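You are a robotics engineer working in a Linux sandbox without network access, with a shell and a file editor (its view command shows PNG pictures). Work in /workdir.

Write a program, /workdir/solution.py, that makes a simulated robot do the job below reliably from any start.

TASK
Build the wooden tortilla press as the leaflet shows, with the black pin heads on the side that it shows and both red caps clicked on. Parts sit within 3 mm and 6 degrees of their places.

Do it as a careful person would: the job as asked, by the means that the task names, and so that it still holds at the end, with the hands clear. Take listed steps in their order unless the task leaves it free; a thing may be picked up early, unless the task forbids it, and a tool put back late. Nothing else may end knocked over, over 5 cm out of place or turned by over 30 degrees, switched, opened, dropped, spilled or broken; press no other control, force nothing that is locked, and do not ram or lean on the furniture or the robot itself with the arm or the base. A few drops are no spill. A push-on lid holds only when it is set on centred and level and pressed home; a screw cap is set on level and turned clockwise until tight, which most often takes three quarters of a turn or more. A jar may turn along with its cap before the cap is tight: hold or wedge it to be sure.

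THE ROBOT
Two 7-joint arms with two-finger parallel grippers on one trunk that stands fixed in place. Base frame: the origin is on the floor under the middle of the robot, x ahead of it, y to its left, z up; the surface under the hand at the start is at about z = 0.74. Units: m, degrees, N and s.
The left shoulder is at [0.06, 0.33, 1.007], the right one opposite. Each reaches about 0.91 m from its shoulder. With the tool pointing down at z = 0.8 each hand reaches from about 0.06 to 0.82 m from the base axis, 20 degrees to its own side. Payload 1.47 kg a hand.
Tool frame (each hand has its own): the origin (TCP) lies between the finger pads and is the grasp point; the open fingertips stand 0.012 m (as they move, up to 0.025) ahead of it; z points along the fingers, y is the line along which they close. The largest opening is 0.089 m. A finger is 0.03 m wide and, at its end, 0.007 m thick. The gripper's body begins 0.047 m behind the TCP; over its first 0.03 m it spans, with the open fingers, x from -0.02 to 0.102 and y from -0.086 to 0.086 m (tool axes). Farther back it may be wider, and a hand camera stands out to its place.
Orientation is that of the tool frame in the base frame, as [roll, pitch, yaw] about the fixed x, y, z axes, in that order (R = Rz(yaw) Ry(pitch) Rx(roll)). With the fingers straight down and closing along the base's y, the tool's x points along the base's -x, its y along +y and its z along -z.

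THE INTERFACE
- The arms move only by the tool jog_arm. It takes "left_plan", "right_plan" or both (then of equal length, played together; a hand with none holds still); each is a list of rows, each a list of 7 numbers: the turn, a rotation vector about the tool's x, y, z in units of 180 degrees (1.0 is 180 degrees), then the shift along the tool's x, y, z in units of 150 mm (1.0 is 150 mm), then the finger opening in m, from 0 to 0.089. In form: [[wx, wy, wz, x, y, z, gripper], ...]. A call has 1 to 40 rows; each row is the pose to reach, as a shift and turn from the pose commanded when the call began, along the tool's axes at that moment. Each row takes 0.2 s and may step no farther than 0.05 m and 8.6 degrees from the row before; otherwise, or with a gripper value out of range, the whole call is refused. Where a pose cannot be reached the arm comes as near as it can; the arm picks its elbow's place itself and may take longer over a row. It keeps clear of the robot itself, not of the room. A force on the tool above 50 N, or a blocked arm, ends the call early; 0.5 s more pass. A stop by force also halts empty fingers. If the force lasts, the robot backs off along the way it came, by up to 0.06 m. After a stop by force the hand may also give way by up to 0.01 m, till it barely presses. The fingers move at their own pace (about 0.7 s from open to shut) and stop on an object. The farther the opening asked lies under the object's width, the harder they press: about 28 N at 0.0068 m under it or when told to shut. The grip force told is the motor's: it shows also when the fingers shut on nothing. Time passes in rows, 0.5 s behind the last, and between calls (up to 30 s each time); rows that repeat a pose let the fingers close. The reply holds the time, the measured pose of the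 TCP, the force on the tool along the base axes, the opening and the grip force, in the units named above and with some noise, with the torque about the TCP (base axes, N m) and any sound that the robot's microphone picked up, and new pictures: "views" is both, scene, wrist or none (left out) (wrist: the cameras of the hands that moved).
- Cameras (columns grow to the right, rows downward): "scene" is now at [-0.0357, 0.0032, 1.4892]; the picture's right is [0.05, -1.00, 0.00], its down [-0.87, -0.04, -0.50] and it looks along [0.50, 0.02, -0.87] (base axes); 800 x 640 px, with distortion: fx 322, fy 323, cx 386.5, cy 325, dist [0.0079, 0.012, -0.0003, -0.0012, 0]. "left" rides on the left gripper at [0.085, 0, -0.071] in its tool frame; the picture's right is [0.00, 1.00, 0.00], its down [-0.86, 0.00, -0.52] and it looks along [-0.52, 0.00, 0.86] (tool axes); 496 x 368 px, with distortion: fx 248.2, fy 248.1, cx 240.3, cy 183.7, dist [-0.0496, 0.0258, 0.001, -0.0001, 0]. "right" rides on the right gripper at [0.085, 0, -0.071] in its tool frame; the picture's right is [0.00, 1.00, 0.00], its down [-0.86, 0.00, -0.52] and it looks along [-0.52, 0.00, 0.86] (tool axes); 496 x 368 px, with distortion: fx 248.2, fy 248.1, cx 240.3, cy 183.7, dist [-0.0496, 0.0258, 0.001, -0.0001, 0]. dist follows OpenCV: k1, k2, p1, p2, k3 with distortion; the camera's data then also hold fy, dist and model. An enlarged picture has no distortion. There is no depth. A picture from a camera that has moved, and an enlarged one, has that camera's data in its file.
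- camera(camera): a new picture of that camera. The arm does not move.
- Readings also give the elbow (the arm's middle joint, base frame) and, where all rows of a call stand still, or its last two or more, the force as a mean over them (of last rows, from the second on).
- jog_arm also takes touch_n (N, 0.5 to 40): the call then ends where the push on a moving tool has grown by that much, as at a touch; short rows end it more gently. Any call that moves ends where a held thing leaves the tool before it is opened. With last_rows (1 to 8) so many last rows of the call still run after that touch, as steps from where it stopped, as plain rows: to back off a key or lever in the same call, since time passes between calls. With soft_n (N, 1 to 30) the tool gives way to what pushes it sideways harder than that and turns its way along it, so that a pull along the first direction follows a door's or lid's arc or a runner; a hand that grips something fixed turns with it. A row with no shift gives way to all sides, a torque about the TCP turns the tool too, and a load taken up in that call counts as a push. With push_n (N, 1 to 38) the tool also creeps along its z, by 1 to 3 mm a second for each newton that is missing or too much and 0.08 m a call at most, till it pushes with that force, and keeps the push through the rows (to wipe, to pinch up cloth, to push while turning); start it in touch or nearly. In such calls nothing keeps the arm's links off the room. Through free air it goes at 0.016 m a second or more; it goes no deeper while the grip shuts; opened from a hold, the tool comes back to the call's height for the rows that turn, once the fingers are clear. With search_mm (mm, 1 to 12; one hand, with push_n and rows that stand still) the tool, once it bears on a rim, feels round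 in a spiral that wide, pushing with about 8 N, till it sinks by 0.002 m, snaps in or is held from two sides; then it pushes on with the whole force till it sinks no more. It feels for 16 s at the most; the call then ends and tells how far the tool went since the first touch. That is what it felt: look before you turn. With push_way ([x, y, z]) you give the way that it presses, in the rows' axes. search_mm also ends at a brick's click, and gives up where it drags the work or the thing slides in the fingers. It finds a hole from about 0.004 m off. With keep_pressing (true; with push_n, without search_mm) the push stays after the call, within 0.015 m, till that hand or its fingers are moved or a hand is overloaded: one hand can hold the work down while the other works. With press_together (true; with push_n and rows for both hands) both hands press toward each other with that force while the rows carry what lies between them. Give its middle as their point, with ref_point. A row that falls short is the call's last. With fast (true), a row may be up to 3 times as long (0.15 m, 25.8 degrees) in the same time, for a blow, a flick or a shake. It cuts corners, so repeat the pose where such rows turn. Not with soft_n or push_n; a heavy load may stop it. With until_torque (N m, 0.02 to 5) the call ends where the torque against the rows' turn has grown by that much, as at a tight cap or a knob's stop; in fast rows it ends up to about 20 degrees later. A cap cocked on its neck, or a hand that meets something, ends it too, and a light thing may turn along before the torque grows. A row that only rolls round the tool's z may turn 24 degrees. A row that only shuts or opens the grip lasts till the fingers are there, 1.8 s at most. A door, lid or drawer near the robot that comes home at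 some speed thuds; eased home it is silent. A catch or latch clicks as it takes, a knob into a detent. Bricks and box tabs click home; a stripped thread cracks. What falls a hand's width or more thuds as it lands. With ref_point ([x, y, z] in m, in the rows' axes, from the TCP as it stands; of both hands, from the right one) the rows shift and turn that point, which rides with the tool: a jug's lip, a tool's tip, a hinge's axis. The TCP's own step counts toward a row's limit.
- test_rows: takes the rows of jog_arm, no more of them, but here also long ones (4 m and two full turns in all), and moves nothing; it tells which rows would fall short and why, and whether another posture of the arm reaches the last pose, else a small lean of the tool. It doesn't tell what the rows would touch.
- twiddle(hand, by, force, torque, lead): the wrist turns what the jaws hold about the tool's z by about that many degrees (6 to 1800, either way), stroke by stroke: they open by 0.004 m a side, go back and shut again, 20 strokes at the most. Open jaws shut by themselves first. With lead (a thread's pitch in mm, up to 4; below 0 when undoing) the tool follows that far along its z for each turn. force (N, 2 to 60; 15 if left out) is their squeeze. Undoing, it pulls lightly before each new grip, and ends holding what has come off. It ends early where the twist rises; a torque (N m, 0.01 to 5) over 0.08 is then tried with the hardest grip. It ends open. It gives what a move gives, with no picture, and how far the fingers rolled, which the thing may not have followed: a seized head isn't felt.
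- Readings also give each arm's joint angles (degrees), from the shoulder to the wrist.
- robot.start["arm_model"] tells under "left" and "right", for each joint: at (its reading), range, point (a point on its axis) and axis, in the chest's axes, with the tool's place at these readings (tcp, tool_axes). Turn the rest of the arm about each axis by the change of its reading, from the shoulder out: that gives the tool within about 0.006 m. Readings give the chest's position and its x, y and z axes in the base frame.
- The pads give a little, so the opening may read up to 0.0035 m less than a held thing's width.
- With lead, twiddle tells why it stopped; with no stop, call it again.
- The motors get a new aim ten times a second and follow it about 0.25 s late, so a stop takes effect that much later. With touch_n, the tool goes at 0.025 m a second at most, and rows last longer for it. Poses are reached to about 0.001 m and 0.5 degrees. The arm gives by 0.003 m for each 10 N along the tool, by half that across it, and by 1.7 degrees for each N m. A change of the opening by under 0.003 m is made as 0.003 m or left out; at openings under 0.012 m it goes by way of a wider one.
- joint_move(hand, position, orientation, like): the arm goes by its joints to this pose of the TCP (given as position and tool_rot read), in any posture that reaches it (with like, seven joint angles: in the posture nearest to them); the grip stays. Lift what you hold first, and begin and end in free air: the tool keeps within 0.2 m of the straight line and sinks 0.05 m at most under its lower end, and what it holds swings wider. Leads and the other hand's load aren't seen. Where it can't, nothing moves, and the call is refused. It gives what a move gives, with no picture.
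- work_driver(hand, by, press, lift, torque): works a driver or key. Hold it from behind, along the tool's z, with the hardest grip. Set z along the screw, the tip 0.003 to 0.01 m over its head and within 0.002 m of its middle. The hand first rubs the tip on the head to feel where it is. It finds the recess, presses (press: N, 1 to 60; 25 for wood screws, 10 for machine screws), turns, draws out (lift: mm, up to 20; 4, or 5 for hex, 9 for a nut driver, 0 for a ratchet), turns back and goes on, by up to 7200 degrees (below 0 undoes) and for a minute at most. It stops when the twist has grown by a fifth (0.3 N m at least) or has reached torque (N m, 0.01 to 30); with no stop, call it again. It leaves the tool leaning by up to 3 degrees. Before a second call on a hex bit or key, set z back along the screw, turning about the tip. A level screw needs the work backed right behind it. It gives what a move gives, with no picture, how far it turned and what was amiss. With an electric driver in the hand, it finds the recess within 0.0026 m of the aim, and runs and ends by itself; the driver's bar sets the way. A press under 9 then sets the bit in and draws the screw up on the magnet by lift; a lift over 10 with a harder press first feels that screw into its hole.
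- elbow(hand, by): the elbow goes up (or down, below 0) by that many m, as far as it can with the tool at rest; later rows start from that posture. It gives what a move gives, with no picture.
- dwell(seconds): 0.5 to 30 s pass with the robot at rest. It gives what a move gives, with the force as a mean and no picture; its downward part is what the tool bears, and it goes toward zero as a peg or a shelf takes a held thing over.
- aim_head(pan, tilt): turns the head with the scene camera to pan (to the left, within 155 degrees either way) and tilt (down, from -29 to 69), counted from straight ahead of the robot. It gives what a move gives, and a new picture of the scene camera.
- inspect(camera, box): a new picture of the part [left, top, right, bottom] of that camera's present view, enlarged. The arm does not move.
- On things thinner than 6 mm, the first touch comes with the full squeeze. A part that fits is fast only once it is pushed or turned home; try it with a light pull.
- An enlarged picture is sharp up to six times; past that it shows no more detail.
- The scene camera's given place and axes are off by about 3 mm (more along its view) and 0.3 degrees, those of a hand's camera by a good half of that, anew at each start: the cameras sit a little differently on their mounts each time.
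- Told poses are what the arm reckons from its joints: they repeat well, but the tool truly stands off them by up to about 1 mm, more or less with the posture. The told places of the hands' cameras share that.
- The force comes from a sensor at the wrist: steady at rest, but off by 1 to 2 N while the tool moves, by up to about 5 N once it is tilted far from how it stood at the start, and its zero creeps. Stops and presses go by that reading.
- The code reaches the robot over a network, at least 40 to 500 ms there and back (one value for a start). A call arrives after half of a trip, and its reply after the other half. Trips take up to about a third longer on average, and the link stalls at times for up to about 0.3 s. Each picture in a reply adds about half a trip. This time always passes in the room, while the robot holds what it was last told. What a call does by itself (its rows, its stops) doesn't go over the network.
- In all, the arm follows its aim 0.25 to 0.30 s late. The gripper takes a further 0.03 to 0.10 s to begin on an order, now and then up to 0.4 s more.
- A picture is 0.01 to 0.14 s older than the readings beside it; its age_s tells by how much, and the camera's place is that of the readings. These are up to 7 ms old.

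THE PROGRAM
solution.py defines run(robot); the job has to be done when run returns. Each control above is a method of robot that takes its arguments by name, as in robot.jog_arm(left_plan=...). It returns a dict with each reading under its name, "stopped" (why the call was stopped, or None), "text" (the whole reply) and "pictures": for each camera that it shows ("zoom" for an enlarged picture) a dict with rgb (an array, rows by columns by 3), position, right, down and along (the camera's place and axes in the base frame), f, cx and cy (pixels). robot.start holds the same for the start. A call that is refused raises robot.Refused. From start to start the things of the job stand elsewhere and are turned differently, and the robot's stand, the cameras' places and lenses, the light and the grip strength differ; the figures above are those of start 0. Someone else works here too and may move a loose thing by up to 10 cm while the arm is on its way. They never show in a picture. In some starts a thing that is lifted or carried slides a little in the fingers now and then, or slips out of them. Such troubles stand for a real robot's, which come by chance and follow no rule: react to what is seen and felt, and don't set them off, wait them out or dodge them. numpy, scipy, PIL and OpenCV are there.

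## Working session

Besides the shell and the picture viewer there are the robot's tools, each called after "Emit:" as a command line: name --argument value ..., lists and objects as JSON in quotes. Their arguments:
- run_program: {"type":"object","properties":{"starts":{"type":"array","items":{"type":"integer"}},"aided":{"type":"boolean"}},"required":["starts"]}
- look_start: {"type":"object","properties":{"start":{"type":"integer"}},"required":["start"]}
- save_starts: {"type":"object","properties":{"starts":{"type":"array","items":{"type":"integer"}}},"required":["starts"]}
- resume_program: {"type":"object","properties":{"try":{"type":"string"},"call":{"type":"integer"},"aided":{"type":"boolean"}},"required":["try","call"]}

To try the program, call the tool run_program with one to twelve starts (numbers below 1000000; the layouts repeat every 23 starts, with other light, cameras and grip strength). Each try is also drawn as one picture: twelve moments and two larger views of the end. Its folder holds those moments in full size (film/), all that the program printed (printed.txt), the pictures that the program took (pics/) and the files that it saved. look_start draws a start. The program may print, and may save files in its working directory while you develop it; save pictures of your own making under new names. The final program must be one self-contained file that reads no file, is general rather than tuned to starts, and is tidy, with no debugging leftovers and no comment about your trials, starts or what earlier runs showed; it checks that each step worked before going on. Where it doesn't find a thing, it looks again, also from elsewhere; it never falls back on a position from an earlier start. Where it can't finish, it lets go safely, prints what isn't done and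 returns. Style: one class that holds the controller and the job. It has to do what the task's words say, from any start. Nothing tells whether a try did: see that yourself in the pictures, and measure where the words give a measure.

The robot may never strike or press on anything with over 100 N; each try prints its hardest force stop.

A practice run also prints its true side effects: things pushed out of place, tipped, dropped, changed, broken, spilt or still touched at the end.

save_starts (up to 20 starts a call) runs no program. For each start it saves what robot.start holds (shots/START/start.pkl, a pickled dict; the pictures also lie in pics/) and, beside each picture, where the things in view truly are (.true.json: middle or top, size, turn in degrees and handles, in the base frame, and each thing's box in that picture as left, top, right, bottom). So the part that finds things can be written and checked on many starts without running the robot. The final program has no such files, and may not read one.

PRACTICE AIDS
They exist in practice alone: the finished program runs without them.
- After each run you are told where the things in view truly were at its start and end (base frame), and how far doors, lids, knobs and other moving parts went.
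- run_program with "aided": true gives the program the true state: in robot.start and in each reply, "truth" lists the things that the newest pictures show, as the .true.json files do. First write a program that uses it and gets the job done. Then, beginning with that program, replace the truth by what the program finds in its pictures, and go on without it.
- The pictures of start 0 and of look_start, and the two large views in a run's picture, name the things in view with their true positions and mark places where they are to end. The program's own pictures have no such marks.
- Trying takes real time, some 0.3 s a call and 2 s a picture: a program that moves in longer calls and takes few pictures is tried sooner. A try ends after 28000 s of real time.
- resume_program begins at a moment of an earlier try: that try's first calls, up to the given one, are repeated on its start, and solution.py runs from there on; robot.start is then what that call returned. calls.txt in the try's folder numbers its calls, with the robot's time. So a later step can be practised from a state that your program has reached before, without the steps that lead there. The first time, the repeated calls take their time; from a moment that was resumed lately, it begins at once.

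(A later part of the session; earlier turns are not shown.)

```bash
cd /workdir/dev; cat plan.py job.py
```

```text
    # ------------------------------------------------------------ planning

    def stances(self, hand, part, grips, poses, offsets, wanted=True, gap=FINGER_GAP):
        """For each wanted grip and each pose of the part: the cost of working there, the arm's
        joints at the last offset, and the best of the poses that are alike for this part."""
        poses = np.array(poses)[:, None] @ LIKE_POSES[part.kind]
        tools = poses @ grips.poses[:, None, None]
        lean = np.degrees(np.arccos(np.clip(-tools[..., 2, 2], -1, 1)))
        costs, joints = np.full(lean.shape, np.inf), np.zeros(lean.shape + (7,))
        live = (lean < 80) & np.reshape(wanted, (-1, 1, 1))
        if live.any():
            joints[live], costs[live] = self.postures(
                hand, tools[live], grips.width + gap, self.obstacles(hand, [part]), offsets)
        # The hand's camera measures best when it looks down at a slant.
        sight = tools[..., 2, :3] @ unit([-0.085, 0, 0.09])
        costs += 0.5 * (lean / 45) ** 2 + 2 * np.maximum(sight + 0.6, 0)
        grip, pose = np.indices(costs.shape[:2])
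        best = costs.argmin(2)
        return Record(costs=costs[grip, pose, best], joints=joints[grip, pose, best],
                      poses=poses[pose, best])

    def way_in(self, seat):
        """Offsets from a seat, back along the way in and then up."""
        back = -self.board.pose[:3, :3] @ seat.way
        offsets = [back * s for s in np.linspace(0, seat.stroke, 4)[1:]]
        return np.array(offsets + [offsets[-1] + 0.04 * Z])

    def hand_on_side(self, side):
        """The hand on the press's +y (the caps') or -y (the pin heads') side."""
        return HANDS[int(side * self.board.pose[1, 1] < 0)]

    def free_places(self, part, count):
        """Poses in which the part could be set down on the bare table."""
        spots = self.random.uniform([0.25, -0.55, 0], [0.8, 0.55, 2 * np.pi], (12 * count, 3))
        lies = [LIES[part.kind][k] for k in STEADY_LIES.get(part.kind, [0])]
        poses = np.concatenate([self.settle(part.kind, lie, some, bare=True)
                                for lie, some in zip(lies, np.array_split(spots, len(lies)))])
        room = clearance(poses[:, None] @ part.shape.poses, part.shape.halves, *solids(self.others(part)))
        edge = self.inside_table(poses[:, :3, 3]) - 1.5 * part.shape.halves.max()
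        off_board = np.abs(carry(inverse(self.board.pose), poses[:, :3, 3]))[:, :2] > (0.19, 0.14)
        poses = poses[(room > 0.025) & (edge > 0.06) & off_board.any(1)]
        return poses[self.random.permutation(len(poses))[:count]]

    def move(self, hand, part, grips, grip, take, put, place, seat=None):
        def stance(found, k):
            return Record(pose=found.poses[grip, k], joints=found.joints[grip, k])

        return Record(hand=hand, part=part, grip=grips.poses[grip], width=grips.width,
                      take=stance(take, 0), put=stance(put, place), seat=seat,
                      cost=grips.costs[grip] + take.costs[grip, 0] + put.costs[grip, place])

    def cost(self, move):
        """What a move costs; one that was tried before is dearer each time."""
        return move.cost + 0.7 * self.tried.count((move.part.kind, move.hand, move.grip.tobytes()))

    def stopovers(self, part, options, slack):
        """Moves to the table, each with the cost of going on from there added. Where no grip leads
        on, it is still a gain to have the part more upright and nearer to the press."""
        places = self.free_places(part, 16 if part.kind in ("cap", "pin") else 30)
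        if not len(places):
            return []
        remote = (3 * length((places - self.board.pose)[:, :2, 3])
                  + 2 * np.maximum(1 - self.inside_table(places[:, :3, 3]) / 0.2, 0))
        onward, moves = 12 - 2 * places[:, 2, 2] + remote, []
        best_take = min((o.take.costs[:, 0] + o.grips.costs).min() for o in options)
        best_put = min((o.put.costs.min(1) + o.grips.costs).min() for o in options)
        for option in options:
            takes = option.take.costs[:, 0] + option.grips.costs
            puts = option.put.costs.min(1) + option.grips.costs
            wanted = (takes < best_take + slack) | (puts < best_put + slack)
            option.there = self.stances(option.hand, part, option.grips, places, LIFT, wanted)
            onward = np.minimum(onward, (option.there.costs + puts[:, None]).min(0))
        for option in options:
            total = option.there.costs + onward + remote + option.take.costs + option.grips.costs[:, None]
            grip, place = np.unravel_index(total.argmin(), total.shape)
            if total[grip, place] < np.inf:
                moves.append(self.move(option.hand, part, option.grips, grip, option.take, option.there, place))
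                moves[-1].cost = total[grip, place] + 1
        return moves

    def best_move(self, parts, step):
        """The best way to take one of these parts straight to a seat of the step or, where no one
        grip does that well, to a place on the table from which a grip will; or None."""
        kind = parts[0].kind
        due = kind == step[0].kind
        seats = [seat for seat in (step if due else self.seats) if seat.kind == kind and not seat.part]
        goals = [self.board.pose @ seat.pose for seat in seats]
        enders = [self.hand_on_side(1)] if kind == "cap" else HANDS
        moves, choices = [], []
        for part in parts:
            options = []
            for hand, grips in itertools.product(HANDS, GRIPS[kind]):
                take = self.stances(hand, part, grips, [part.pose], LIFT)
                put = self.stances(hand, part, grips, goals, self.way_in(seats[0]), hand in enders, 0)
                options.append(Record(hand=hand, grips=grips, take=take, put=put))
                moves += [self.move(hand, part, grips, g, take, put, k, seats[k])
                          for g, k in np.argwhere(take.costs + put.costs < np.inf) if due]
            if not due or any(o.put.costs.min() < np.inf for o in options):
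                choices.append((part, options))
        for attempt, bearable in enumerate((5.5, 7, 8.5, 10, 11.5, 13, np.inf)):
            for part, options in choices if attempt else ():
                moves += self.stopovers(part, options, 0.5 + attempt)
            moves.sort(key=self.cost)
            while moves and self.cost(moves[0]) < bearable:
                move = moves.pop(0)
                if self.route(move.hand, move.take.joints):
                    return move
        return None

    def can_take(self, part, things):
        """Whether any grip gets at the part if just these things stand on the table."""
        known, self.things = self.things, things
        found = any(self.stances(hand, part, grips, [part.pose], LIFT).costs.min() < 5
                    for grips, hand in itertools.product(GRIPS[part.kind], HANDS))
        self.things = known
        return found

    def in_the_way(self, part):
        """Whether the press, as it grows, would meet this loose part or shut it in."""
        last = max(k for k, step in enumerate(self.steps) if step[0].kind == part.kind)
        coming = [Record(kind=seat.kind, shape=SHAPES[seat.kind], pose=self.board.pose @ seat.pose)
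                  for step in self.steps[:last + 1] for seat in step if not seat.part]
        poses, halves = solids([part])
        room = clearance(poses[None], halves, *solids(coming), 0.2)[0]
        return room < 5 * MM or room < 0.2 and not self.can_take(part, self.things + coming)

    def plan(self, step):
        """The next move for a step. Parts that would get in the way go first, and so do those
        that block the part that is due."""
        kind = step[0].kind
        loose = [t for t in self.others(*[seat.part for seat in self.seats]) if t.kind in GRIPS]
        due = [t for t in loose if t.kind == kind]
        self.need(due, f"no {kind} is to be seen")
        blocking = ([t] for t in loose for part in due
                    if t is not part and self.can_take(part, self.others(t)) > self.can_take(part, self.things))
        for parts in itertools.chain(([t] for t in loose if self.in_the_way(t)), [due], blocking):
            if move := self.best_move(parts, step):
                self.tried.append((move.part.kind, move.hand, move.grip.tobytes()))
                return move
        raise RuntimeError(f"no grip takes a {kind} to its place")

    # ------------------------------------------------------------ taking and putting

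    def withdraw(self, hand):
        """Takes the hand out along the ways by which it came in."""
        while self.exits[hand]:
            way, mark = self.exits[hand].pop()
            tool = self.tool(hand)
            self.jog(hand, shift(*way * max((mark - tool)[:3, 3] @ way, 0)) @ tool, step=0.012)

    def roomy_opening(self, hand, part, width, tools, gaps):
        """The widest opening, by one of the gaps (mm) over the width, that has room at these poses."""
        obstacles = self.obstacles(hand, [part])
        return width + MM * next((gap for gap in gaps if self.hand_room(
            hand, tools, width + gap * MM, obstacles).min() > 1.1 * MM), gaps[-1])

    def let_go(self, hand):
        part, self.load[hand] = self.load[hand], None
        self.set_fingers(hand, self.roomy_opening(hand, part, part.width, self.tool(hand)[None], (12, 8, 4.5)))
        self.withdraw(hand)

    def carrying_station(self, hand, tool, joints):
        """Where a carry begins or ends, over a tool pose at the table. A cap would roll far after a
        fall, so it is kept as low as there is room for."""
        tools = np.array([shift(*lift) @ tool for lift in LIFT[1 if self.load[hand].kind == "cap" else -1:]])
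        joints, strains = self.solve(hand, tools, seeds=np.tile(joints, (len(tools), 1)))
        roomy = (strains < np.inf) & (self.path_room(hand, joints, self.obstacles(hand)) > 0.018)
        lowest = roomy.argmax() if roomy.any() else -1
        return Record(tool=tools[lowest], joints=joints[lowest])

    def take(self, move):
        """Picks the part up; False if a close look shows that it needs another grip."""
        hand, part = move.hand, move.part
        part.pose = move.take.pose
        tools = np.array([shift(*lift) @ part.pose @ move.grip for lift in (0 * Z, *LIFT)])
        opening = self.roomy_opening(hand, part, move.width, tools, (16, 13, 10, 7))
        self.set_fingers(hand, opening)
        self.need(self.travel(hand, move.take.joints), f"the arm found no way to the {part.kind}")
        self.exits[hand] = [(Z, self.tool(hand))]
        for doubt, height, step in ((4, 0.045, 0.02), (1.5, 0, 0.004)):
            if not self.look_at_part(hand, part, doubt):
                self.withdraw(hand)
                return False
            goal = shift(0, 0, height) @ part.pose @ move.grip
            self.need(self.jog(hand, goal, step, rest=1, touch_n=5),
                      f"the fingers met something on the way to the {part.kind}")
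        self.set_fingers(hand, 0)
        if not -4 * MM < self.width(hand) - move.width < 2 * MM:
            self.set_fingers(hand, opening)
            raise RuntimeError(f"the fingers did not get hold of the {part.kind}")
        part.grip = move.grip @ nudge(between(goal, self.tool(hand)) * [1, 0, 1, 0, 1, 0])
        part.width, part.in_hand = self.width(hand), inverse(part.grip)
        self.load[hand], part.just_taken = part, True
        self.exits[hand] = [(Z, self.carrying_station(hand, self.tool(hand), self.joints(hand)).tool)]
        self.withdraw(hand)
        return True

    def bring(self, hand, place):
        """Moves the held part to a pose, gently; at a touch it looks whether the part has slid."""
        part, start = self.load[hand], self.tool(hand)
        for _ in range(3):
            if self.jog(hand, place @ inverse(part.in_hand), touch_n=5):
                return
            self.jog(hand, start)
            self.measure_load(hand)
        raise RuntimeError(f"something is in the way of the {part.kind}")

    def set_down(self, hand, stance):
        part = self.load[hand]
        station = self.carrying_station(hand, stance.pose @ inverse(part.in_hand), stance.joints)
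        self.need(self.travel(hand, station.joints), f"the arm found no way with the {part.kind}")
        self.exits[hand] = [(Z, self.tool(hand))]
        self.measure_load(hand)
        self.bring(hand, shift(0, 0, 6 * MM) @ stance.pose)
        self.jog(hand, shift(0, 0, -4 * MM) @ stance.pose @ inverse(part.in_hand), 0.6 * MM, touch_n=2.5)
        self.let_go(hand)

    def put_aside(self, hand):
        """Sets the held part down on a free place nearby."""
        part = self.load[hand]
        part.just_taken = False
        grips = Record(poses=inverse(part.in_hand)[None], width=part.width)
        found = self.stances(hand, part, grips, self.free_places(part, 80), LIFT)
        costs = found.costs[0] + 6 * length((found.poses[0] - part.pose)[:, :2, 3])
        self.need((costs < np.inf).any(), f"there is no place for the {part.kind}")
        self.set_down(hand, Record(pose=found.poses[0, costs.argmin()], joints=found.joints[0, costs.argmin()]))

    # ------------------------------------------------------------ joining

    def place_of(self, seat):
        """Where a part has to go, given how the parts that guide it really stand."""
        joints = [carry(g.seen @ inverse(g.pose), seat.joint[None])[0] for g in seat.guides]
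        return self.board.pose @ shift(*np.mean(joints or [seat.joint], 0) - seat.joint) @ seat.pose

    def come_to(self, hand, seat, joints, way):
        """Takes the hand to its station over a seat and measures the press from there."""
        self.need(self.travel(hand, joints), f"the arm found no way to the {seat.kind}'s place")
        if self.load[hand]:
            self.measure_load(hand)
        self.need(self.look_at_seat(hand, seat, 3, 1.5), "the press is not where it was")
        self.exits[hand] = [(Z, self.tool(hand)), (-way, self.tool(hand))]

    def feel_for_hole(self, hand, way):
        """Lets a peg that bears on a rim circle till it sinks in."""
        self.take_in(self.robot.jog_arm(
            **{hand + "_plan": [[0.0] * 6 + [self.opening[hand]]] * 4}, push_n=4, search_mm=5,
            push_way=(way @ self.tool(hand)[:3, :3]).tolist()))

    def insert(self, move):
        """Slides the held part into its seat, feeling round for the way where it meets an edge."""
        hand, part, seat = move.hand, move.part, move.seat
        like = inverse(self.board.pose @ seat.pose) @ move.put.pose
        way = self.board.pose[:3, :3] @ seat.way
        across = np.array([X, np.cross(seat.way, X)])

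        def aim(back, aside=seat.aside):
            offset = self.board.pose[:3, :3] @ (aside - back * seat.way)
            return shift(*offset) @ self.place_of(seat) @ like @ inverse(part.in_hand)

        def left():
            return (aim(0) - self.tool(hand))[:3, 3] @ way

        self.come_to(hand, seat, move.put.joints, way)
        back = seat.entry + 3 * MM
        for gap in (seat.stroke, back):
            self.bring(hand, aim(gap) @ part.in_hand)
        if seat.kind == "cap":
            self.prop(seat.guides[0])
        for count, offset in enumerate(PROBES @ across):
            if count < 2 or not seat.way[2]:
                self.measure_load(hand)
                self.look_at_seat(hand, seat, 1.2, 0.6)
            aside = seat.aside + offset
            self.jog(hand, aim(back, aside))
            self.jog(hand, aim(-1.5 * MM, aside), 1.5 * MM, touch_n=seat.touch)
            if "post" in seat.kind and count in (0, 1, 5) and left() > 4.5 * MM:
                self.feel_for_hole(hand, way)
            self.note("fed", part.kind, count, round(left() * 1e3, 1), self.force(hand), self.state["stopped"])
            if left() < 4.5 * MM:
                break
            back = left() + 3 * MM
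            self.jog(hand, aim(back, aside))
        else:
            if seat.kind == "pin" and seat.failed:
                seat.guides[-1].part = None
            seat.failed = not seat.failed
            raise RuntimeError(f"the {part.kind} does not go in")
        if seat.aside.any():
            self.look_at_seat(hand, seat, 1.5, 0.3)
            offset = (inverse(self.place_of(seat)) @ part.pose)[1, 3] * Y
            self.jog(hand, aim(left() + 0.7 * MM, offset))
        seat.part = part
        if seat.kind == "cap":
            self.squeeze(seat, 20)
        self.let_go(hand)

    def prop(self, seat):
        """Sets shut fingertips against the outer end of a seated pin or cap."""
        side = 1 if seat.kind == "cap" else -1
        hand, pushes, out = self.hand_on_side(side), PUSHES[seat.kind], side * self.board.pose[:3, 1]
        offsets = np.array([0.015 * out, 0.03 * out, 0.03 * out + 0.04 * Z])
        found = self.stances(hand, seat.part, pushes, [self.board.pose @ seat.pose], offsets, gap=0)
        costs = found.costs[:, 0] + pushes.costs
        best = costs.argmin()
        self.need(costs[best] < np.inf, f"no hand can push on the {seat.kind}")
        grip = inverse(self.board.pose) @ found.poses[best, 0] @ pushes.poses[best]
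        self.set_fingers(hand, 0)
        self.come_to(hand, seat, found.joints[best, 0], -out)
        goal = self.board.pose @ grip
        self.need(self.jog(hand, shift(*0.03 * out) @ goal, touch_n=6),
                  f"the fingers met something on the way to the {seat.kind}")
        self.jog(hand, shift(*0.008 * out) @ goal, 4 * MM, touch_n=5)
        for _ in range(3):
            self.jog(hand, goal, MM, touch_n=3)
            if (self.tool(hand) - goal)[:3, 3] @ out < (4 if side > 0 else 1.5) * MM:
                break
        else:
            raise RuntimeError(f"the fingers do not get to the {seat.kind}")
        self.note("prop", seat.kind, between(self.tool(hand), self.board.pose @ grip), self.state["stopped"])

    def squeeze(self, seat, limit):
        """Presses cap and pin together between the hands, up to a force or the click."""
        pin_hand, cap_hand = self.hand_on_side(-1), self.hand_on_side(1)
        ways = {pin_hand: self.board.pose[:3, 1], cap_hand: -self.board.pose[:3, 1]}
        starts = {h: (self.tool(h)[:3, 3], self.force(h)) for h in HANDS}
        sent = dict.fromkeys(HANDS, 0.0)

        def advance(hand):
            return (self.tool(hand)[:3, 3] - starts[hand][0]) @ ways[hand]

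        def press(steps, count):
            plans = {}
            for hand, step in steps.items():
                sent[hand] += step
                row = step * ways[hand] @ self.tool(hand)[:3, :3] / 0.15
                plans[hand + "_plan"] = [[0, 0, 0, *(row * min(k / count, 1)).tolist(), self.opening[hand]]
                                         for k in range(1, count + 2)]
            self.take_in(self.robot.jog_arm(**plans))

        while not seat.clicked and advance(cap_hand) < 9 * MM and sent[cap_hand] < 0.03:
            force = max((starts[h][1] - self.force(h)) @ ways[h] for h in HANDS)
            if force > limit:
                break
            step = np.clip(0.2 * (limit - force), 0.6, 1.5) * MM
            press({cap_hand: step, pin_hand: np.clip(step / 2 - advance(pin_hand), -MM, 2 * MM)}, 2)
            self.note("squeeze", round(force, 1), [round(advance(h) * 1e3, 1) for h in ways], seat.clicked)
        press({h: advance(h) - sent[h] for h in HANDS}, 5)

    def press_home(self, seat):
        """Pushes on a cap that takes more force than the fingers can hold it with."""
        seat.pushes += 1
        for end in (seat.guides[0], seat):
            if not self.exits[self.hand_on_side(1 if end is seat else -1)]:
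                self.prop(end)
        self.squeeze(seat, 42)
        self.need(seat.clicked, "the cap does not click")

    def check_seat(self, hand, seat):
        """Looks whether the part that was let go sits in its place."""
        self.look_at_seat(hand, seat, 2, 1, doubtful=seat)
        part, miss = seat.part, between(self.place_of(seat), self.board.pose @ seat.seen)
        self.note("seated", seat.kind, round(part.support, 2), part.shown, miss)
        self.need(part.shown < 20 or part.support > 0.3, f"the {seat.kind} is not in its place")

    # ------------------------------------------------------------ the job

    def clear_hands(self):
        for hand in HANDS:
            if any(seat.part is self.load[hand] for seat in self.seated()):
                self.let_go(hand)
            self.withdraw(hand)
        for hand in HANDS:
            if self.load[hand] and self.load[hand].just_taken:
                self.put_aside(hand)
            if not self.load[hand]:
                self.set_fingers(hand, 0.089)
            self.need(self.park(hand), "the arm found no way back")

    def build(self):
        """Fills the seats that are empty, in the order of the leaflet."""
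        for step in self.steps:
            most = len(self.tried) + 3 + 2 * len(step)
            while not all(seat.part for seat in step):
                self.need(len(self.tried) < most, "several moves have come to nothing")
                move = self.plan(step)
                self.note("move", move.part.kind, move.hand, round(move.cost, 1), bool(move.seat), (move.take.pose @ move.grip)[:3, 2:].T.ravel(), (move.put.pose @ move.grip)[:3, 2:].T.ravel())
                if self.take(move):
                    if move.seat:
                        self.insert(move)
                        self.check_seat(move.hand, move.seat)
                    else:
                        self.set_down(move.hand, move.put)
                if not (step[0].kind == "cap" and step[0].part):
                    self.need(self.park(move.hand), "the arm found no way back")
            if step[0].kind == "cap" and not step[0].clicked and step[0].pushes < 3:
                self.press_home(step[0])
            if any(self.exits.values()) or step[0].kind == "cap":
                self.clear_hands()

    def undone(self):
        return [f"{seat.kind} of step {number}" for number, step in enumerate(self.steps, 1)
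                for seat in step if not seat.part or seat.kind == "cap" and not seat.clicked]

    def give_up(self):
        """Lowers what the hands still hold till it rests, lets go and draws back."""
        for hand in HANDS:
            try:
                if self.load[hand]:
                    self.exits[hand] = [(Z, self.tool(hand))]
                    self.jog(hand, shift(0, 0, TABLE - self.tool(hand)[2, 3]) @ self.tool(hand), touch_n=4)
                    self.let_go(hand)
                self.withdraw(hand)
                self.park(hand)
            except (RuntimeError, self.robot.Refused) as trouble:
                print(f"The {hand} arm stays where it is: {trouble}.")

    def run(self):
        """Looks, builds and looks again, till the press is seen to be whole."""
        for hand in HANDS:
            self.exits[hand] = [(Z, shift(0, 0, 1.07))]
        progress = []
        for tries_left in range(ROUNDS, -1, -1):
            progress.append((len(self.tried), sum(seat.pushes for seat in self.seats)))
            if progress.count(progress[-1]) > 4:
                break
            try:
                self.clear_hands()
                self.survey()
                for hand in HANDS:
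                    if self.load[hand]:
                        self.put_aside(hand)
                        self.need(self.park(hand), "the arm found no way back")
                if not self.undone():
                    print("The press is built.")
                    return
                if tries_left:
                    self.build()
            except (RuntimeError, self.robot.Refused) as trouble:
                print(f"Setback: {trouble}.")
                self.note("setback", trouble)
        self.give_up()
        print("Not done:", ", ".join(self.undone()) or "the last check")


def run(robot):
    PressBuilder(robot).run()
```

```bash
cd /workdir/dev; cat debug.py lg
```

```text
import pickle as _pk, time as _tm, os as _os
np.set_printoptions(precision=3, suppress=True, linewidth=200)
_LOG = []
def _fmt(a):
    if isinstance(a, np.ndarray) and a.shape == (6,) and abs(a[:3]).max() < .05 and abs(a[3:]).max() < .5:
        return '[%s | %s]' % (' '.join('%.1f' % v for v in a[:3] * 1e3), ' '.join('%.1f' % v for v in np.degrees(a[3:])))
    if isinstance(a, list): return '[' + ' '.join(map(_fmt, a)) + ']'
    if isinstance(a, tuple): return ':'.join(map(_fmt, a))
    return str(a)[:70]
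def _draw(v, things):
    im = v.rgb.copy()
    for t in things:
        l = edge_lines(v, t, solids([u for u in things if u is not t and not (u.kind == 'rest' and t.kind == 'pin')] + v.arms), 9999)
        for p in l.pixels: cv2.circle(im, tuple(np.int32(p * 16)), 8, (0, 255, 255), -1, cv2.LINE_AA, 4)
    return im
class _Tap:
    def __init__(s, robot): s.r, s.start, s.Refused, s.log, s.n = robot, robot.start, robot.Refused, [], 0
    def __getattr__(s, name):
        def call(**k):
            s.n += 1
            try: r = getattr(s.r, name)(**k)
            except s.Refused as e:
                s.log.append((name, k, str(e))); s.b.note('REFUSED', name, str(e)[:70], str(e)[70:140]); raise
            s.log.append((name, k, dict(r, pictures={n: dict(p, rgb=cv2.imencode('.png', p['rgb'])[1]) for n, p in r['pictures'].items()})))
            if 'text' in r:
                x = [l for l in r['text'].split('\n') if 'heard' in l or 'reach' in l]
                if x or (r.get('stopped') and 'touch_n' not in k): s.b.note('TEXT', name, r.get('stopped'), *x)
            return r
        return call
def _note(self, *a):
    with open('log.txt', 'a') as f: f.write('%d ' % self.robot.n + ' '.join(map(_fmt, a)) + '\n')
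    v = getattr(self, '_view', None)
    if a[0] in ('load', 'press', 'part') and v is not None:
        cv2.imwrite('v%03d_%s.jpg' % (self.robot.n, a[0]), _draw(v, self.things)[:, :, ::-1])
PressBuilder.note = _note
_shoot, _survey = PressBuilder.shoot, PressBuilder.survey
_SNAPS = []
def _snap(self, tag):
    ts = self.things + [p for p in self.load.values() if p] + [s.part for s in self.seats if s.part] + ([self.board] if self.board else [])
    for t in ts: t.shape = None
    d = {k: v for k, v in self.__dict__.items() if k not in ('robot', 'heights', 'arms', 'lenses', '_view', 'state')}
    d['state'] = {k: v for k, v in self.state.items() if k != 'pictures'}
    _SNAPS.append((self.robot.n, tag, _pk.dumps(d)))
    for t in ts: t.shape = SHAPES[t.kind]
_plan = PressBuilder.plan
def _pl(self, *a):
    _snap(self, 'plan'); t = _tm.process_time()
    try: return _plan(self, *a)
    finally: self._pt = _tm.process_time() - t
PressBuilder.plan = _pl
def _sh(self, *a, **k):
    _snap(self, 'shoot')
    self._view = _shoot(self, *a, **k); return self._view
def _sv(self):
    t = _tm.process_time(); vs = _survey(self)
    self.note('survey', len(vs), '%.0fs' % (_tm.process_time() - t), [_fmt(between(np.eye(4), e)) for e in self.camera_errors.values()])
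    self.note('things', [(t.kind[:3], '%.3f,%.3f,%.3f' % tuple(t.pose[:3, 3]), 'z%.1f' % t.pose[2, 2], '%.2f' % t.support) for t in self.things])
    ims = [cv2.resize(_draw(v, self.things), (600, 460), interpolation=cv2.INTER_AREA) for v in vs]
    ims += [ims[0] * 0] * (len(ims) % 2)
    cv2.imwrite('v%03d_survey.jpg' % self.robot.n, np.vstack([np.hstack(ims[i:i + 2]) for i in range(0, len(ims), 2)])[:, :, ::-1])
    return vs
PressBuilder.shoot, PressBuilder.survey = _sh, _sv
def run(robot):
    tap = _Tap(robot); tap.b = b = PressBuilder(tap)
    try: b.run()
    finally:
        _pk.dump((robot.start, tap.log), open('tape.pkl', 'wb')); _pk.dump(_SNAPS, open('snaps.pkl', 'wb'))
#!/bin/bash
# lg run from to
awk -v a=$2 -v b=$3 '$1>=a && $1<=b && $2!="things"' /workdir/runs/$1/log.txt | sed 's/stopped in row \([0-9]*\).*/stop\1/; s/-0\.0\b/0/g; s/\b0\.0\b/0/g; s/  */ /g' | cut -c1-${4:-150}
```

```bash
cd /workdir/runs; ls 018_start105 | grep -v '^v' ; for r in 018_start*; do echo == $r; grep -E "setback|REFUSED|TEXT|fed" $r/log.txt | grep -vE "fed [a-z ]* 0 (-?[0-3]\.[0-9]) " | cut -c1-170; done
```

```text
calls.txt
film
film.png
log.txt
pics
printed.txt
snaps.pkl
solution.py
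tape.pkl
== 018_start102
76 TEXT jog_arm stopped in row 4 (right hand): it sank and bears again, or is held fro
136 setback the lid is not where it was
268 TEXT jog_arm None heard: snap
295 fed lever 0 30.0 [-0.1  0.  -1.5] stopped in row 6 (left hand): the force on the tool changed by as much
300 fed lever 1 29.7 [ 0.  -0.2 -0.1] stopped in row 5 (left hand): the force on the tool changed by as much
303 fed lever 2 28.4 [-0.1  0.  -0.5] stopped in row 6 (left hand): the force on the tool changed by as much
306 fed lever 3 28.9 [ 0.1 -0.1 -0.4] stopped in row 5 (left hand): the force on the tool changed by as much
309 fed lever 4 29.2 [ 0.   0.2 -0.7] stopped in row 6 (left hand): the force on the tool changed by as much
312 fed lever 5 28.6 [ 0.  -0.1  0.3] stopped in row 6 (left hand): the force on the tool changed by as much
315 fed lever 6 1.2 [-0.1 -0.1  0.6] stopped in row 23 (left hand): the force on the tool changed by as muc
378 TEXT jog_arm None heard: snap
== 018_start105
79 TEXT jog_arm stopped in row 4 (left hand): it sank and bears again, or is held from
103 TEXT jog_arm stopped in row 4 (left hand): it sank and bears again, or is held from
194 fed pin 0 13.3 [-0.3 -0.2 -1.1] stopped in row 8 (left hand): the force on the tool changed by as much
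200 fed pin 1 7.1 [-0.1 -1.2 -1.1] stopped in row 8 (left hand): the force on the tool changed by as much
206 fed pin 2 -1.3 [0.2 0.  0.2] None
297 TEXT jog_arm None heard: snap
415 TEXT jog_arm None heard: snap
== 018_start107
36 TEXT jog_arm stopped in row 4 (right hand): it sank and bears again, or is held fro
206 TEXT jog_arm None heard: snap
299 TEXT jog_arm None heard: snap
== 018_start112
205 fed cap 0 8.4 [-0.1  0.  -0.4] stopped in row 8 (left hand): the force on the tool changed by as much
210 fed cap 1 0.5 [ 0.6  2.8 -1.1] None
224 TEXT jog_arm None heard: snap
254 fed lever 0 26.9 [-0.3 -0.6 -2.2] stopped in row 9 (left hand): the force on the tool changed by as much
259 fed lever 1 2.9 [-0.5  0.  -0.2] stopped in row 22 (left hand): the force on the tool changed by as muc
364 TEXT jog_arm None heard: snap
== 018_start117
89 TEXT jog_arm stopped in row 4 (left hand): it sank and bears again, or is held from
89 fed tall post 0 -5.8 [ 0.1 -0.3 -0.2] stopped in row 4 (left hand): it sank and bears again, or is held from
227 TEXT jog_arm None heard: snap
339 TEXT jog_arm None heard: snap
== 018_start98
85 TEXT jog_arm stopped in row 4 (right hand): it sank and bears again, or is held fro
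110 TEXT jog_arm stopped in row 4 (left hand): it sank and bears again, or is held from
169 setback the cap is not where it was
220 TEXT jog_arm None heard: snap
273 fed pin 0 58.4 [ 0.7 -1.8 -0.5] stopped in row 19 (right hand): the force on the tool changed by as mu
278 fed pin 1 25.2 [ 0.6 -0.7 -0.6] stopped in row 28 (right hand): the force on the tool changed by as mu
284 fed pin 2 25.4 [ 0.4 -0.7 -0.3] stopped in row 5 (right hand): the force on the tool changed by as muc
290 fed pin 3 -1.4 [ 0.8 -1.5 -2.2] None
328 TEXT jog_arm None heard: snap
```

```bash
cd /workdir/dev; ./lg 018_start102 278 322 230; echo; ./lg 018_start117 70 95 200; echo; ./lg 018_start98 255 295 230
```

```text
278 move lever left 1.3 True [ 0.001 0.005 -1. 0.603 0.406 0.769] [ 0.002 0.003 -1. 0.56 -0.063 0.84 ]
281 part lever [0.87] 127 [-0.6 -0.1 -0.7 | 0 0.1 0.4]
283 part lever [0.89] 113 [0.1 -0.1 -0.1 | 0 0.1 0]
288 load lever [0.6 0.53 0.47] [-0.4 -1.3 -0.2 | 0 0.2 -0.1]
289 press 0.81 [2.7 0.9 -0.5 | 0 0 -0.7] [boa:9:0.92 sho:12:0.91 sho:11:0.93 lid:79:0.84 pin:17:0.82 cap:23:0.51]
292 load lever [0.59 0.5 0.45] [-0.2 -0.4 -0.1 | 0 0.3 -0.1]
293 press 0.82 [-0.9 -0.3 0.4 | 0 0 -0.2] [boa:5:0.9 sho:17:0.79 sho:11:0.84 tal:7:0.84 tal:13:0.87 lid:73:0.85 pin:15:0.82 cap:21:0.65]
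295 fed lever 0 30.0 [-0.1 0. -1.5] stop6
297 load lever [0.59 0.5 0.44] [-0.3 -0.4 0 | 0 0.5 0]
298 press 0.84 [0.6 0.2 0.1 | 0 0 0.1] [boa:5:0.91 sho:23:0.92 sho:17:0.88 tal:6:0.82 tal:11:0.88 lid:73:0.84 pin:13:0.83 cap:18:0.71]
300 fed lever 1 29.7 [ 0. -0.2 -0.1] stop5
303 fed lever 2 28.4 [-0.1 0. -0.5] stop6
306 fed lever 3 28.9 [ 0.1 -0.1 -0.4] stop5
309 fed lever 4 29.2 [ 0. 0.2 -0.7] stop6
312 fed lever 5 28.6 [ 0. -0.1 0.3] stop6
315 fed lever 6 1.2 [-0.1 -0.1 0.6] stop23
319 press 0.82 [0.1 0 -0.1 | 0 0 0.1] [boa:14:0.79 sho:30:0.93 sho:25:0.95 tal:73:0.8 tal:62:0.85 lid:98:0.77 pin:23:0.79 cap:35:0.55 lev:122:0.89]
319 seated lever 0.89 122 [1.4 0.2 0.4 | 0.3 0.3 0]
321 move pin right 1.5 True [-0.016 0.035 -0.999 0.69 -0.425 0.772] [-0.068 0.003 -0.998 0.469 -0.115 0.841]

72 part tall post [0.93] 66 [-0.5 0.3 0.1 | 0 0.1 -0.5]
74 part tall post [0.95] 67 [0 0 -0.1 | 0 0 0.3]
81 load tall post [0.16 0.12 0.15 0.11 0.19 0.2 0.19] [4.5 0.8 -25.7 | 0 0.1 0]
82 press 0.83 [-0.4 0.4 0.1 | 0 0 0.1] [boa:90:0.83]
85 load tall post [0.32 0.31 0.24] [4.7 0.8 -25.6 | 0 0 0]
86 press 0.95 [-0.2 0.1 -0.1 | 0 0 0] [boa:76:0.95]
89 TEXT jog_arm stop4
89 fed tall post 0 -5.8 [ 0.1 -0.3 -0.2] stop4
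93 press 0.93 [0.1 0.1 0.1 | 0 0 -0.1] [boa:62:0.95 tal:66:0.91]
93 seated tall post 0.91 66 [0.1 -0.2 -1.0 | -0.1 -0.1 -0.3]
95 move tall post left 3.8 True [ 0.135 0.483 -0.865 0.736 0.191 0.833] [ 0.497 0.067 -0.865 0.743 0.011 0.837]

256 move pin right 1.6 True [ 0.012 0.285 -0.958 0.59 -0.307 0.772] [-0.049 0.26 -0.964 0.511 -0.007 0.841]
259 part pin [0.84] 171 [1.0 0.8 0.5 | -1.3 0.1 0]
261 part pin [0.85] 171 [0.1 0 -0.2 | 0 0.1 0]
266 load pin [0.48 0.41 0.35] [-0.4 0.2 -0.1 | -0.1 0 0]
267 press 0.82 [-1.3 2.2 1.2 | 0 0 0.8] [boa:27:0.83 tal:34:0.82 lid:43:0.81]
270 load pin [0.42 0.35 0.29] [-0.4 0.1 -0.3 | -0.2 0.1 0]
271 press 0.8 [-0.1 -0.6 0.1 | 0 0 0] [boa:15:0.86 tal:36:0.82 lid:32:0.75]
273 fed pin 0 58.4 [ 0.7 -1.8 -0.5] stop19
275 load pin [0.29 0.21 0.16] [-0.4 0.1 0.1 | -0.2 0.2 0]
276 press 0.85 [0.3 -0.4 -0.5 | 0 0 -0.2] [boa:13:0.92 tal:63:0.91 lid:47:0.79 lev:5:0.53]
278 fed pin 1 25.2 [ 0.6 -0.7 -0.6] stop28
281 load pin [0.2 0.13 0.07 0.04 0.03 0.03 0.02] [-0.8 0.3 0 | -0.2 -0.1 0]
282 press 0.88 [-0.1 0 0.3 | 0 0 0] [boa:8:0.84 tal:52:0.95 lid:43:0.74 lev:44:0.95]
284 fed pin 2 25.4 [ 0.4 -0.7 -0.3] stop5
287 load pin [0.23 0.19 0.1 0.12 -0.11 0.02 -0.19] [-0.5 0.1 0.3 | -0.3 -0.1 0]
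288 press 0.86 [0.1 0 -0.1 | 0 0 0] [boa:8:0.84 tal:52:0.92 lid:40:0.72 lev:28:0.96]
290 fed pin 3 -1.4 [ 0.8 -1.5 -2.2] None
294 press 0.82 [0.2 -0.1 -0.1 | 0 0 -0.3] [boa:35:0.88 tal:17:0.84 lid:47:0.77 pin:83:0.82]
294 seated pin 0.82 83 [-1.0 0 -1.1 | -0.6 0.8 0.1]
295 move cap left 3.4 True [-0.328 0.097 -0.94 0.399 -0.017 0.771] [-0.149 -0.933 -0.329 0.517 0.116 0.822]
```

```bash
cd /workdir/runs; cat 01[5-8]_start*/log.txt | grep " seated " | python3 -c "
import sys,re,collections,numpy as np
d=collections.defaultdict(list)
for l in sys.stdin:
    m=re.match(r'\d+ seated (.*?) ([\d.]+) (\d+) \[(.*)\]',l)
    if not m: print(l); continue
    v=[float(x) for x in m[4].replace('|','').split()]
    d[m[1]].append([float(m[2]),int(m[3])]+v)
np.set_printoptions(precision=2,suppress=True)
for k,v in d.items():
    v=np.array(v); print(k,len(v),'min',v.min(0),'max',v.max(0))
"; cd ../dev; awk 'length>100 && !/self.note/ {n++} END {print n}' geo.py grips.py sight.py motion.py vision.py plan.py job.py
```

```text
short post 36 min [ 0.79 64.   -0.4  -0.9  -1.2  -0.3  -0.4  -0.4 ] max [  0.98 106.     0.6    1.2    1.3    0.4    0.6    0.6 ]
tall post 36 min [ 0.8 63.  -0.5 -0.8 -1.9 -0.7 -0.9 -0.4] max [  0.98 109.     1.2    0.8    2.4    0.8    0.2    0.4 ]
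lid 18 min [  0.78 152.    -0.8   -1.2   -1.5   -0.4   -0.5   -0.5 ] max [  0.88 204.     1.2    1.     0.5    0.3    0.1    0.5 ]
pin 34 min [ 0.67 33.   -2.1  -1.   -4.   -1.1  -0.   -0.1 ] max [  0.85 119.     0.3    0.8    0.6    0.6    2.2    0.2 ]
cap 30 min [ 0.59 63.   -2.   -1.2   0.   -0.8  -0.6  -0.2 ] max [  0.9 148.   -0.1   1.1   3.8   0.6   0.5   0.1]
lever 16 min [  0.8 103.   -1.   -0.8  -0.8  -0.2  -1.9  -0.3] max [  0.92 154.     2.4    0.6    1.1    0.3    0.3    0.4 ]
43
```

Emit:
run_program --starts '[104,108,109,110,113,96]'

```text
start 104: the program ran to its end; ended at 1050 s after 509 calls; force stops 0; side effects: none; picture: runs/019_start104/film.png
truly, at the start (base frame, m): press board middle [0.664, -0.007, 0.754], turned -72.0 degrees; short hinge post middle [0.502, -0.237, 0.776], turned -19.0 degrees; short hinge post middle [0.449, -0.205, 0.776], turned -64.0 degrees; tall lever post middle [0.728, -0.263, 0.789], turned -175.0 degrees; tall lever post middle [0.755, -0.318, 0.789], turned 45.0 degrees; painted press lid middle [0.698, 0.239, 0.762], turned -75.0 degrees; press lever middle [0.579, 0.461, 0.752], turned -85.0 degrees; steel pin middle [0.608, -0.278, 0.756], turned 177.0 degrees; steel pin middle [0.668, -0.282, 0.756], turned 177.0 degrees; red end cap middle [0.469, 0.053, 0.749], turned 43.0 degrees; red end cap middle [0.539, -0.314, 0.749], turned 83.0 degrees; parts block middle [0.63, -0.17, 0.753], turned -90.0 degrees; pin rest middle [0.639, -0.276, 0.748], turned -94.0 degrees
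truly, at the end (base frame, m): press board middle [0.666, -0.007, 0.754], turned -72.0 degrees; short hinge post middle [0.769, 0.0, 0.78], turned 108.0 degrees; short hinge post middle [0.753, 0.048, 0.78], turned -71.0 degrees; tall lever post middle [0.578, -0.06, 0.793], turned -72.0 degrees; tall lever post middle [0.563, -0.014, 0.793], turned 107.0 degrees; painted press lid middle [0.682, -0.002, 0.79], turned -71.0 degrees; press lever middle [0.658, 0.278, 0.755], turned -129.0 degrees; steel pin middle [0.608, -0.278, 0.756], turned 176.0 degrees; steel pin middle [0.761, 0.02, 0.799], turned -161.0 degrees; red end cap middle [0.747, 0.065, 0.8], turned -160.0 degrees; red end cap middle [0.539, -0.314, 0.749], turned 83.0 degrees
Setback: the tall post slipped out of the fingers.
Setback: the lever slipped out of the fingers.
Setback: the lever slipped out of the fingers.
Setback: the lever slipped out of the fingers.
Setback: the fingers did not get hold of the lever.
Setback: the fingers did not get hold of the lever.
Setback: the fingers did not get hold of the lever.
Setback: the fingers did not get hold of the lever.
Setback: the fingers did not get hold of the lever.
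Setback: the fingers did not get hold of the lever.
Setback: the fingers did not get hold of the lever.
Setback: the fingers did not get hold of the lever.
Not done: lever of step 6, pin of step 7, cap of step 8

start 108: the program ran to its end; ended at 650 s after 360 calls; force stops 0; side effects: none; picture: runs/019_start108/film.png
truly, at the start (base frame, m): press board middle [0.494, 0.055, 0.754], turned -92.0 degrees; short hinge post middle [0.302, -0.294, 0.776], turned 129.0 degrees; short hinge post middle [0.333, 0.02, 0.776], turned 44.0 degrees; tall lever post middle [0.627, -0.108, 0.789], turned -69.0 degrees; tall lever post middle [0.385, -0.199, 0.789], turned 133.0 degrees; painted press lid middle [0.594, 0.251, 0.762], turned -85.0 degrees; press lever middle [0.305, 0.501, 0.752], turned -1.0 degrees; steel pin middle [0.565, -0.249, 0.756], turned 163.0 degrees; steel pin middle [0.622, -0.267, 0.756], turned 163.0 degrees; red end cap middle [0.557, -0.371, 0.749], turned 158.0 degrees; red end cap middle [0.409, -0.371, 0.749], turned 165.0 degrees; parts block middle [0.48, -0.12, 0.753], turned -90.0 degrees; pin rest middle [0.595, -0.254, 0.748], turned -107.0 degrees
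truly, at the end (base frame, m): press board middle [0.495, 0.055, 0.754], turned -92.0 degrees; short hinge post middle [0.595, 0.028, 0.78], turned 88.0 degrees; short hinge post middle [0.596, 0.076, 0.78], turned 88.0 degrees; tall lever post middle [0.396, 0.084, 0.793], turned 88.0 degrees; tall lever post middle [0.394, 0.034, 0.793], turned 88.0 degrees; painted press lid middle [0.514, 0.055, 0.79], turned -92.0 degrees; press lever middle [0.51, 0.057, 0.824], turned -91.0 degrees; steel pin middle [0.395, 0.056, 0.823], turned 180.0 degrees; steel pin middle [0.595, 0.049, 0.799], turned 178.0 degrees; red end cap middle [0.396, 0.103, 0.824], turned 178.0 degrees; red end cap middle [0.596, 0.096, 0.799], turned -2.0 degrees
The press is built.

start 109: the program ran to its end; ended at 588 s after 341 calls; force stops 0; side effects: none; picture: runs/019_start109/film.png
truly, at the start (base frame, m): press board middle [0.42, 0.1, 0.754], turned -90.0 degrees; short hinge post middle [0.344, 0.251, 0.776], turned 8.0 degrees; short hinge post middle [0.335, -0.263, 0.776], turned 152.0 degrees; tall lever post middle [0.409, -0.317, 0.789], turned 18.0 degrees; tall lever post middle [0.247, -0.045, 0.789], turned 92.0 degrees; painted press lid middle [0.503, 0.3, 0.762], turned -82.0 degrees; press lever middle [0.49, 0.526, 0.752], turned -121.0 degrees; steel pin middle [0.56, -0.182, 0.756], turned -177.0 degrees; steel pin middle [0.62, -0.179, 0.756], turned -177.0 degrees; red end cap middle [0.448, -0.01, 0.749], turned -71.0 degrees; red end cap middle [0.322, -0.195, 0.749], turned 162.0 degrees; leaflet middle [0.756, 0.145, 0.873], turned -83.0 degrees; parts block middle [0.43, -0.07, 0.753], turned -90.0 degrees; pin rest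 middle [0.591, -0.176, 0.748], turned -87.0 degrees
truly, at the end (base frame, m): press board middle [0.417, 0.1, 0.754], turned -90.0 degrees; short hinge post middle [0.517, 0.124, 0.78], turned 90.0 degrees; short hinge post middle [0.517, 0.075, 0.78], turned 90.0 degrees; tall lever post middle [0.317, 0.125, 0.793], turned 90.0 degrees; tall lever post middle [0.317, 0.076, 0.793], turned 90.0 degrees; painted press lid middle [0.436, 0.1, 0.79], turned -90.0 degrees; press lever middle [0.433, 0.099, 0.824], turned -90.0 degrees; steel pin middle [0.318, 0.097, 0.823], turned 180.0 degrees; steel pin middle [0.517, 0.097, 0.799], turned 180.0 degrees; red end cap middle [0.318, 0.144, 0.823], turned 0.0 degrees; red end cap middle [0.517, 0.144, 0.799], turned 0.0 degrees
The press is built.

start 110: the program ran to its end; ended at 601 s after 320 calls; force stops 0; side effects: none; picture: runs/019_start110/film.png
truly, at the start (base frame, m): press board middle [0.567, -0.005, 0.754], turned -103.0 degrees; short hinge post middle [0.507, -0.458, 0.776], turned -99.0 degrees; short hinge post middle [0.468, -0.256, 0.776], turned -146.0 degrees; tall lever post middle [0.356, -0.218, 0.789], turned 22.0 degrees; tall lever post middle [0.71, -0.187, 0.789], turned -123.0 degrees; painted press lid middle [0.547, 0.229, 0.762], turned 75.0 degrees; press lever middle [0.479, 0.434, 0.752], turned -103.0 degrees; steel pin middle [0.621, -0.323, 0.756], turned -176.0 degrees; steel pin middle [0.681, -0.319, 0.756], turned -176.0 degrees; red end cap middle [0.466, -0.342, 0.749], turned 25.0 degrees; red end cap middle [0.373, 0.009, 0.749], turned 74.0 degrees; parts block middle [0.53, -0.17, 0.753], turned -90.0 degrees; pin rest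 middle [0.652, -0.317, 0.748], turned -86.0 degrees
truly, at the end (base frame, m): press board middle [0.567, -0.006, 0.754], turned -103.0 degrees; short hinge post middle [0.671, -0.004, 0.78], turned -103.0 degrees; short hinge post middle [0.66, -0.052, 0.78], turned 77.0 degrees; tall lever post middle [0.465, -0.008, 0.793], turned -103.0 degrees; tall lever post middle [0.475, 0.04, 0.793], turned -102.0 degrees; painted press lid middle [0.586, -0.01, 0.79], turned -103.0 degrees; press lever middle [0.582, -0.009, 0.824], turned -103.0 degrees; steel pin middle [0.47, 0.013, 0.823], turned 168.0 degrees; steel pin middle [0.664, -0.031, 0.799], turned 167.0 degrees; red end cap middle [0.48, 0.059, 0.823], turned 168.0 degrees; red end cap middle [0.675, 0.014, 0.799], turned -180.0 degrees
The press is built.

start 113: the program ran to its end; ended at 851 s after 407 calls; force stops 0; side effects: none; picture: runs/019_start113/film.png
truly, at the start (base frame, m): press board middle [0.501, 0.079, 0.754], turned -78.0 degrees; short hinge post middle [0.333, -0.091, 0.757], turned -89.0 degrees; short hinge post middle [0.458, -0.133, 0.776], turned -95.0 degrees; tall lever post middle [0.498, -0.332, 0.789], turned 141.0 degrees; tall lever post middle [0.471, -0.19, 0.789], turned -11.0 degrees; painted press lid middle [0.502, 0.309, 0.762], turned 84.0 degrees; press lever middle [0.451, 0.539, 0.752], turned -32.0 degrees; steel pin middle [0.549, -0.166, 0.756], turned 152.0 degrees; steel pin middle [0.601, -0.195, 0.756], turned 152.0 degrees; red end cap middle [0.673, 0.006, 0.749], turned -157.0 degrees; red end cap middle [0.681, -0.124, 0.749], turned -111.0 degrees; parts block middle [0.53, -0.07, 0.753], turned -90.0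 degrees; pin rest middle [0.578, -0.177, 0.748], turned -118.0 degrees
truly, at the end (base frame, m): press board middle [0.502, 0.079, 0.754], turned -79.0 degrees; short hinge post middle [0.596, 0.122, 0.78], turned 101.0 degrees; short hinge post middle [0.606, 0.075, 0.78], turned -79.0 degrees; tall lever post middle [0.4, 0.083, 0.793], turned 101.0 degrees; tall lever post middle [0.41, 0.034, 0.793], turned -79.0 degrees; painted press lid middle [0.521, 0.083, 0.79], turned -79.0 degrees; press lever middle [0.518, 0.081, 0.824], turned -79.0 degrees; steel pin middle [0.406, 0.055, 0.823], turned -168.0 degrees; steel pin middle [0.601, 0.096, 0.799], turned -169.0 degrees; red end cap middle [0.592, 0.142, 0.799], turned 11.0 degrees; red end cap middle [0.397, 0.101, 0.823], turned 11.0 degrees
Setback: no grip takes a pin to its place.
The press is built.

start 96: the program ran to its end; ended at 351 s after 151 calls; force stops 0; side effects: none; picture: runs/019_start96/film.png
truly, at the start (base frame, m): press board middle [0.713, -0.046, 0.754], turned 89.0 degrees; short hinge post middle [0.518, 0.027, 0.776], turned -52.0 degrees; short hinge post middle [0.615, 0.344, 0.776], turned 100.0 degrees; tall lever post middle [0.843, 0.311, 0.789], turned -53.0 degrees; tall lever post middle [0.456, 0.122, 0.789], turned -55.0 degrees; painted press lid middle [0.777, -0.299, 0.762], turned -62.0 degrees; press lever middle [0.69, -0.5, 0.752], turned 85.0 degrees; steel pin middle [0.716, 0.273, 0.756], turned 16.0 degrees; steel pin middle [0.658, 0.257, 0.756], turned 16.0 degrees; red end cap middle [0.834, 0.191, 0.749], turned 28.0 degrees; red end cap middle [0.476, 0.345, 0.749], turned 36.0 degrees; leaflet middle [0.305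, -0.168, 0.873], turned 88.0 degrees; parts block middle [0.67, 0.12, 0.753], turned 90.0 degrees
truly, at the end (base frame, m): press board middle [0.713, -0.046, 0.754], turned 89.0 degrees; short hinge post middle [0.614, -0.019, 0.78], turned 88.0 degrees; short hinge post middle [0.612, -0.068, 0.78], turned -91.0 degrees; tall lever post middle [0.783, 0.236, 0.749], turned -104.0 degrees; tall lever post middle [0.813, -0.024, 0.793], turned 88.0 degrees; painted press lid middle [0.777, -0.299, 0.762], turned -62.0 degrees; press lever middle [0.69, -0.5, 0.752], turned 85.0 degrees; steel pin middle [0.716, 0.273, 0.756], turned 15.0 degrees; steel pin middle [0.658, 0.257, 0.756], turned 15.0 degrees; red end cap middle [0.834, 0.191, 0.749], turned 28.0 degrees; red end cap middle [0.476, 0.345, 0.749], turned 36.0 degrees; leaflet middle [0.305, -0.168, 0.873], turned 88.0 degrees
Setback: the tall post slipped out of the fingers.
Setback: no grip takes a tall post to its place.
Setback: no grip takes a tall post to its place.
Setback: no grip takes a tall post to its place.
Setback: no grip takes a tall post to its place.
Not done: tall post of step 2, lid of step 3, pin of step 4, cap of step 5, lever of step 6, pin of step 7, cap of step 8
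```

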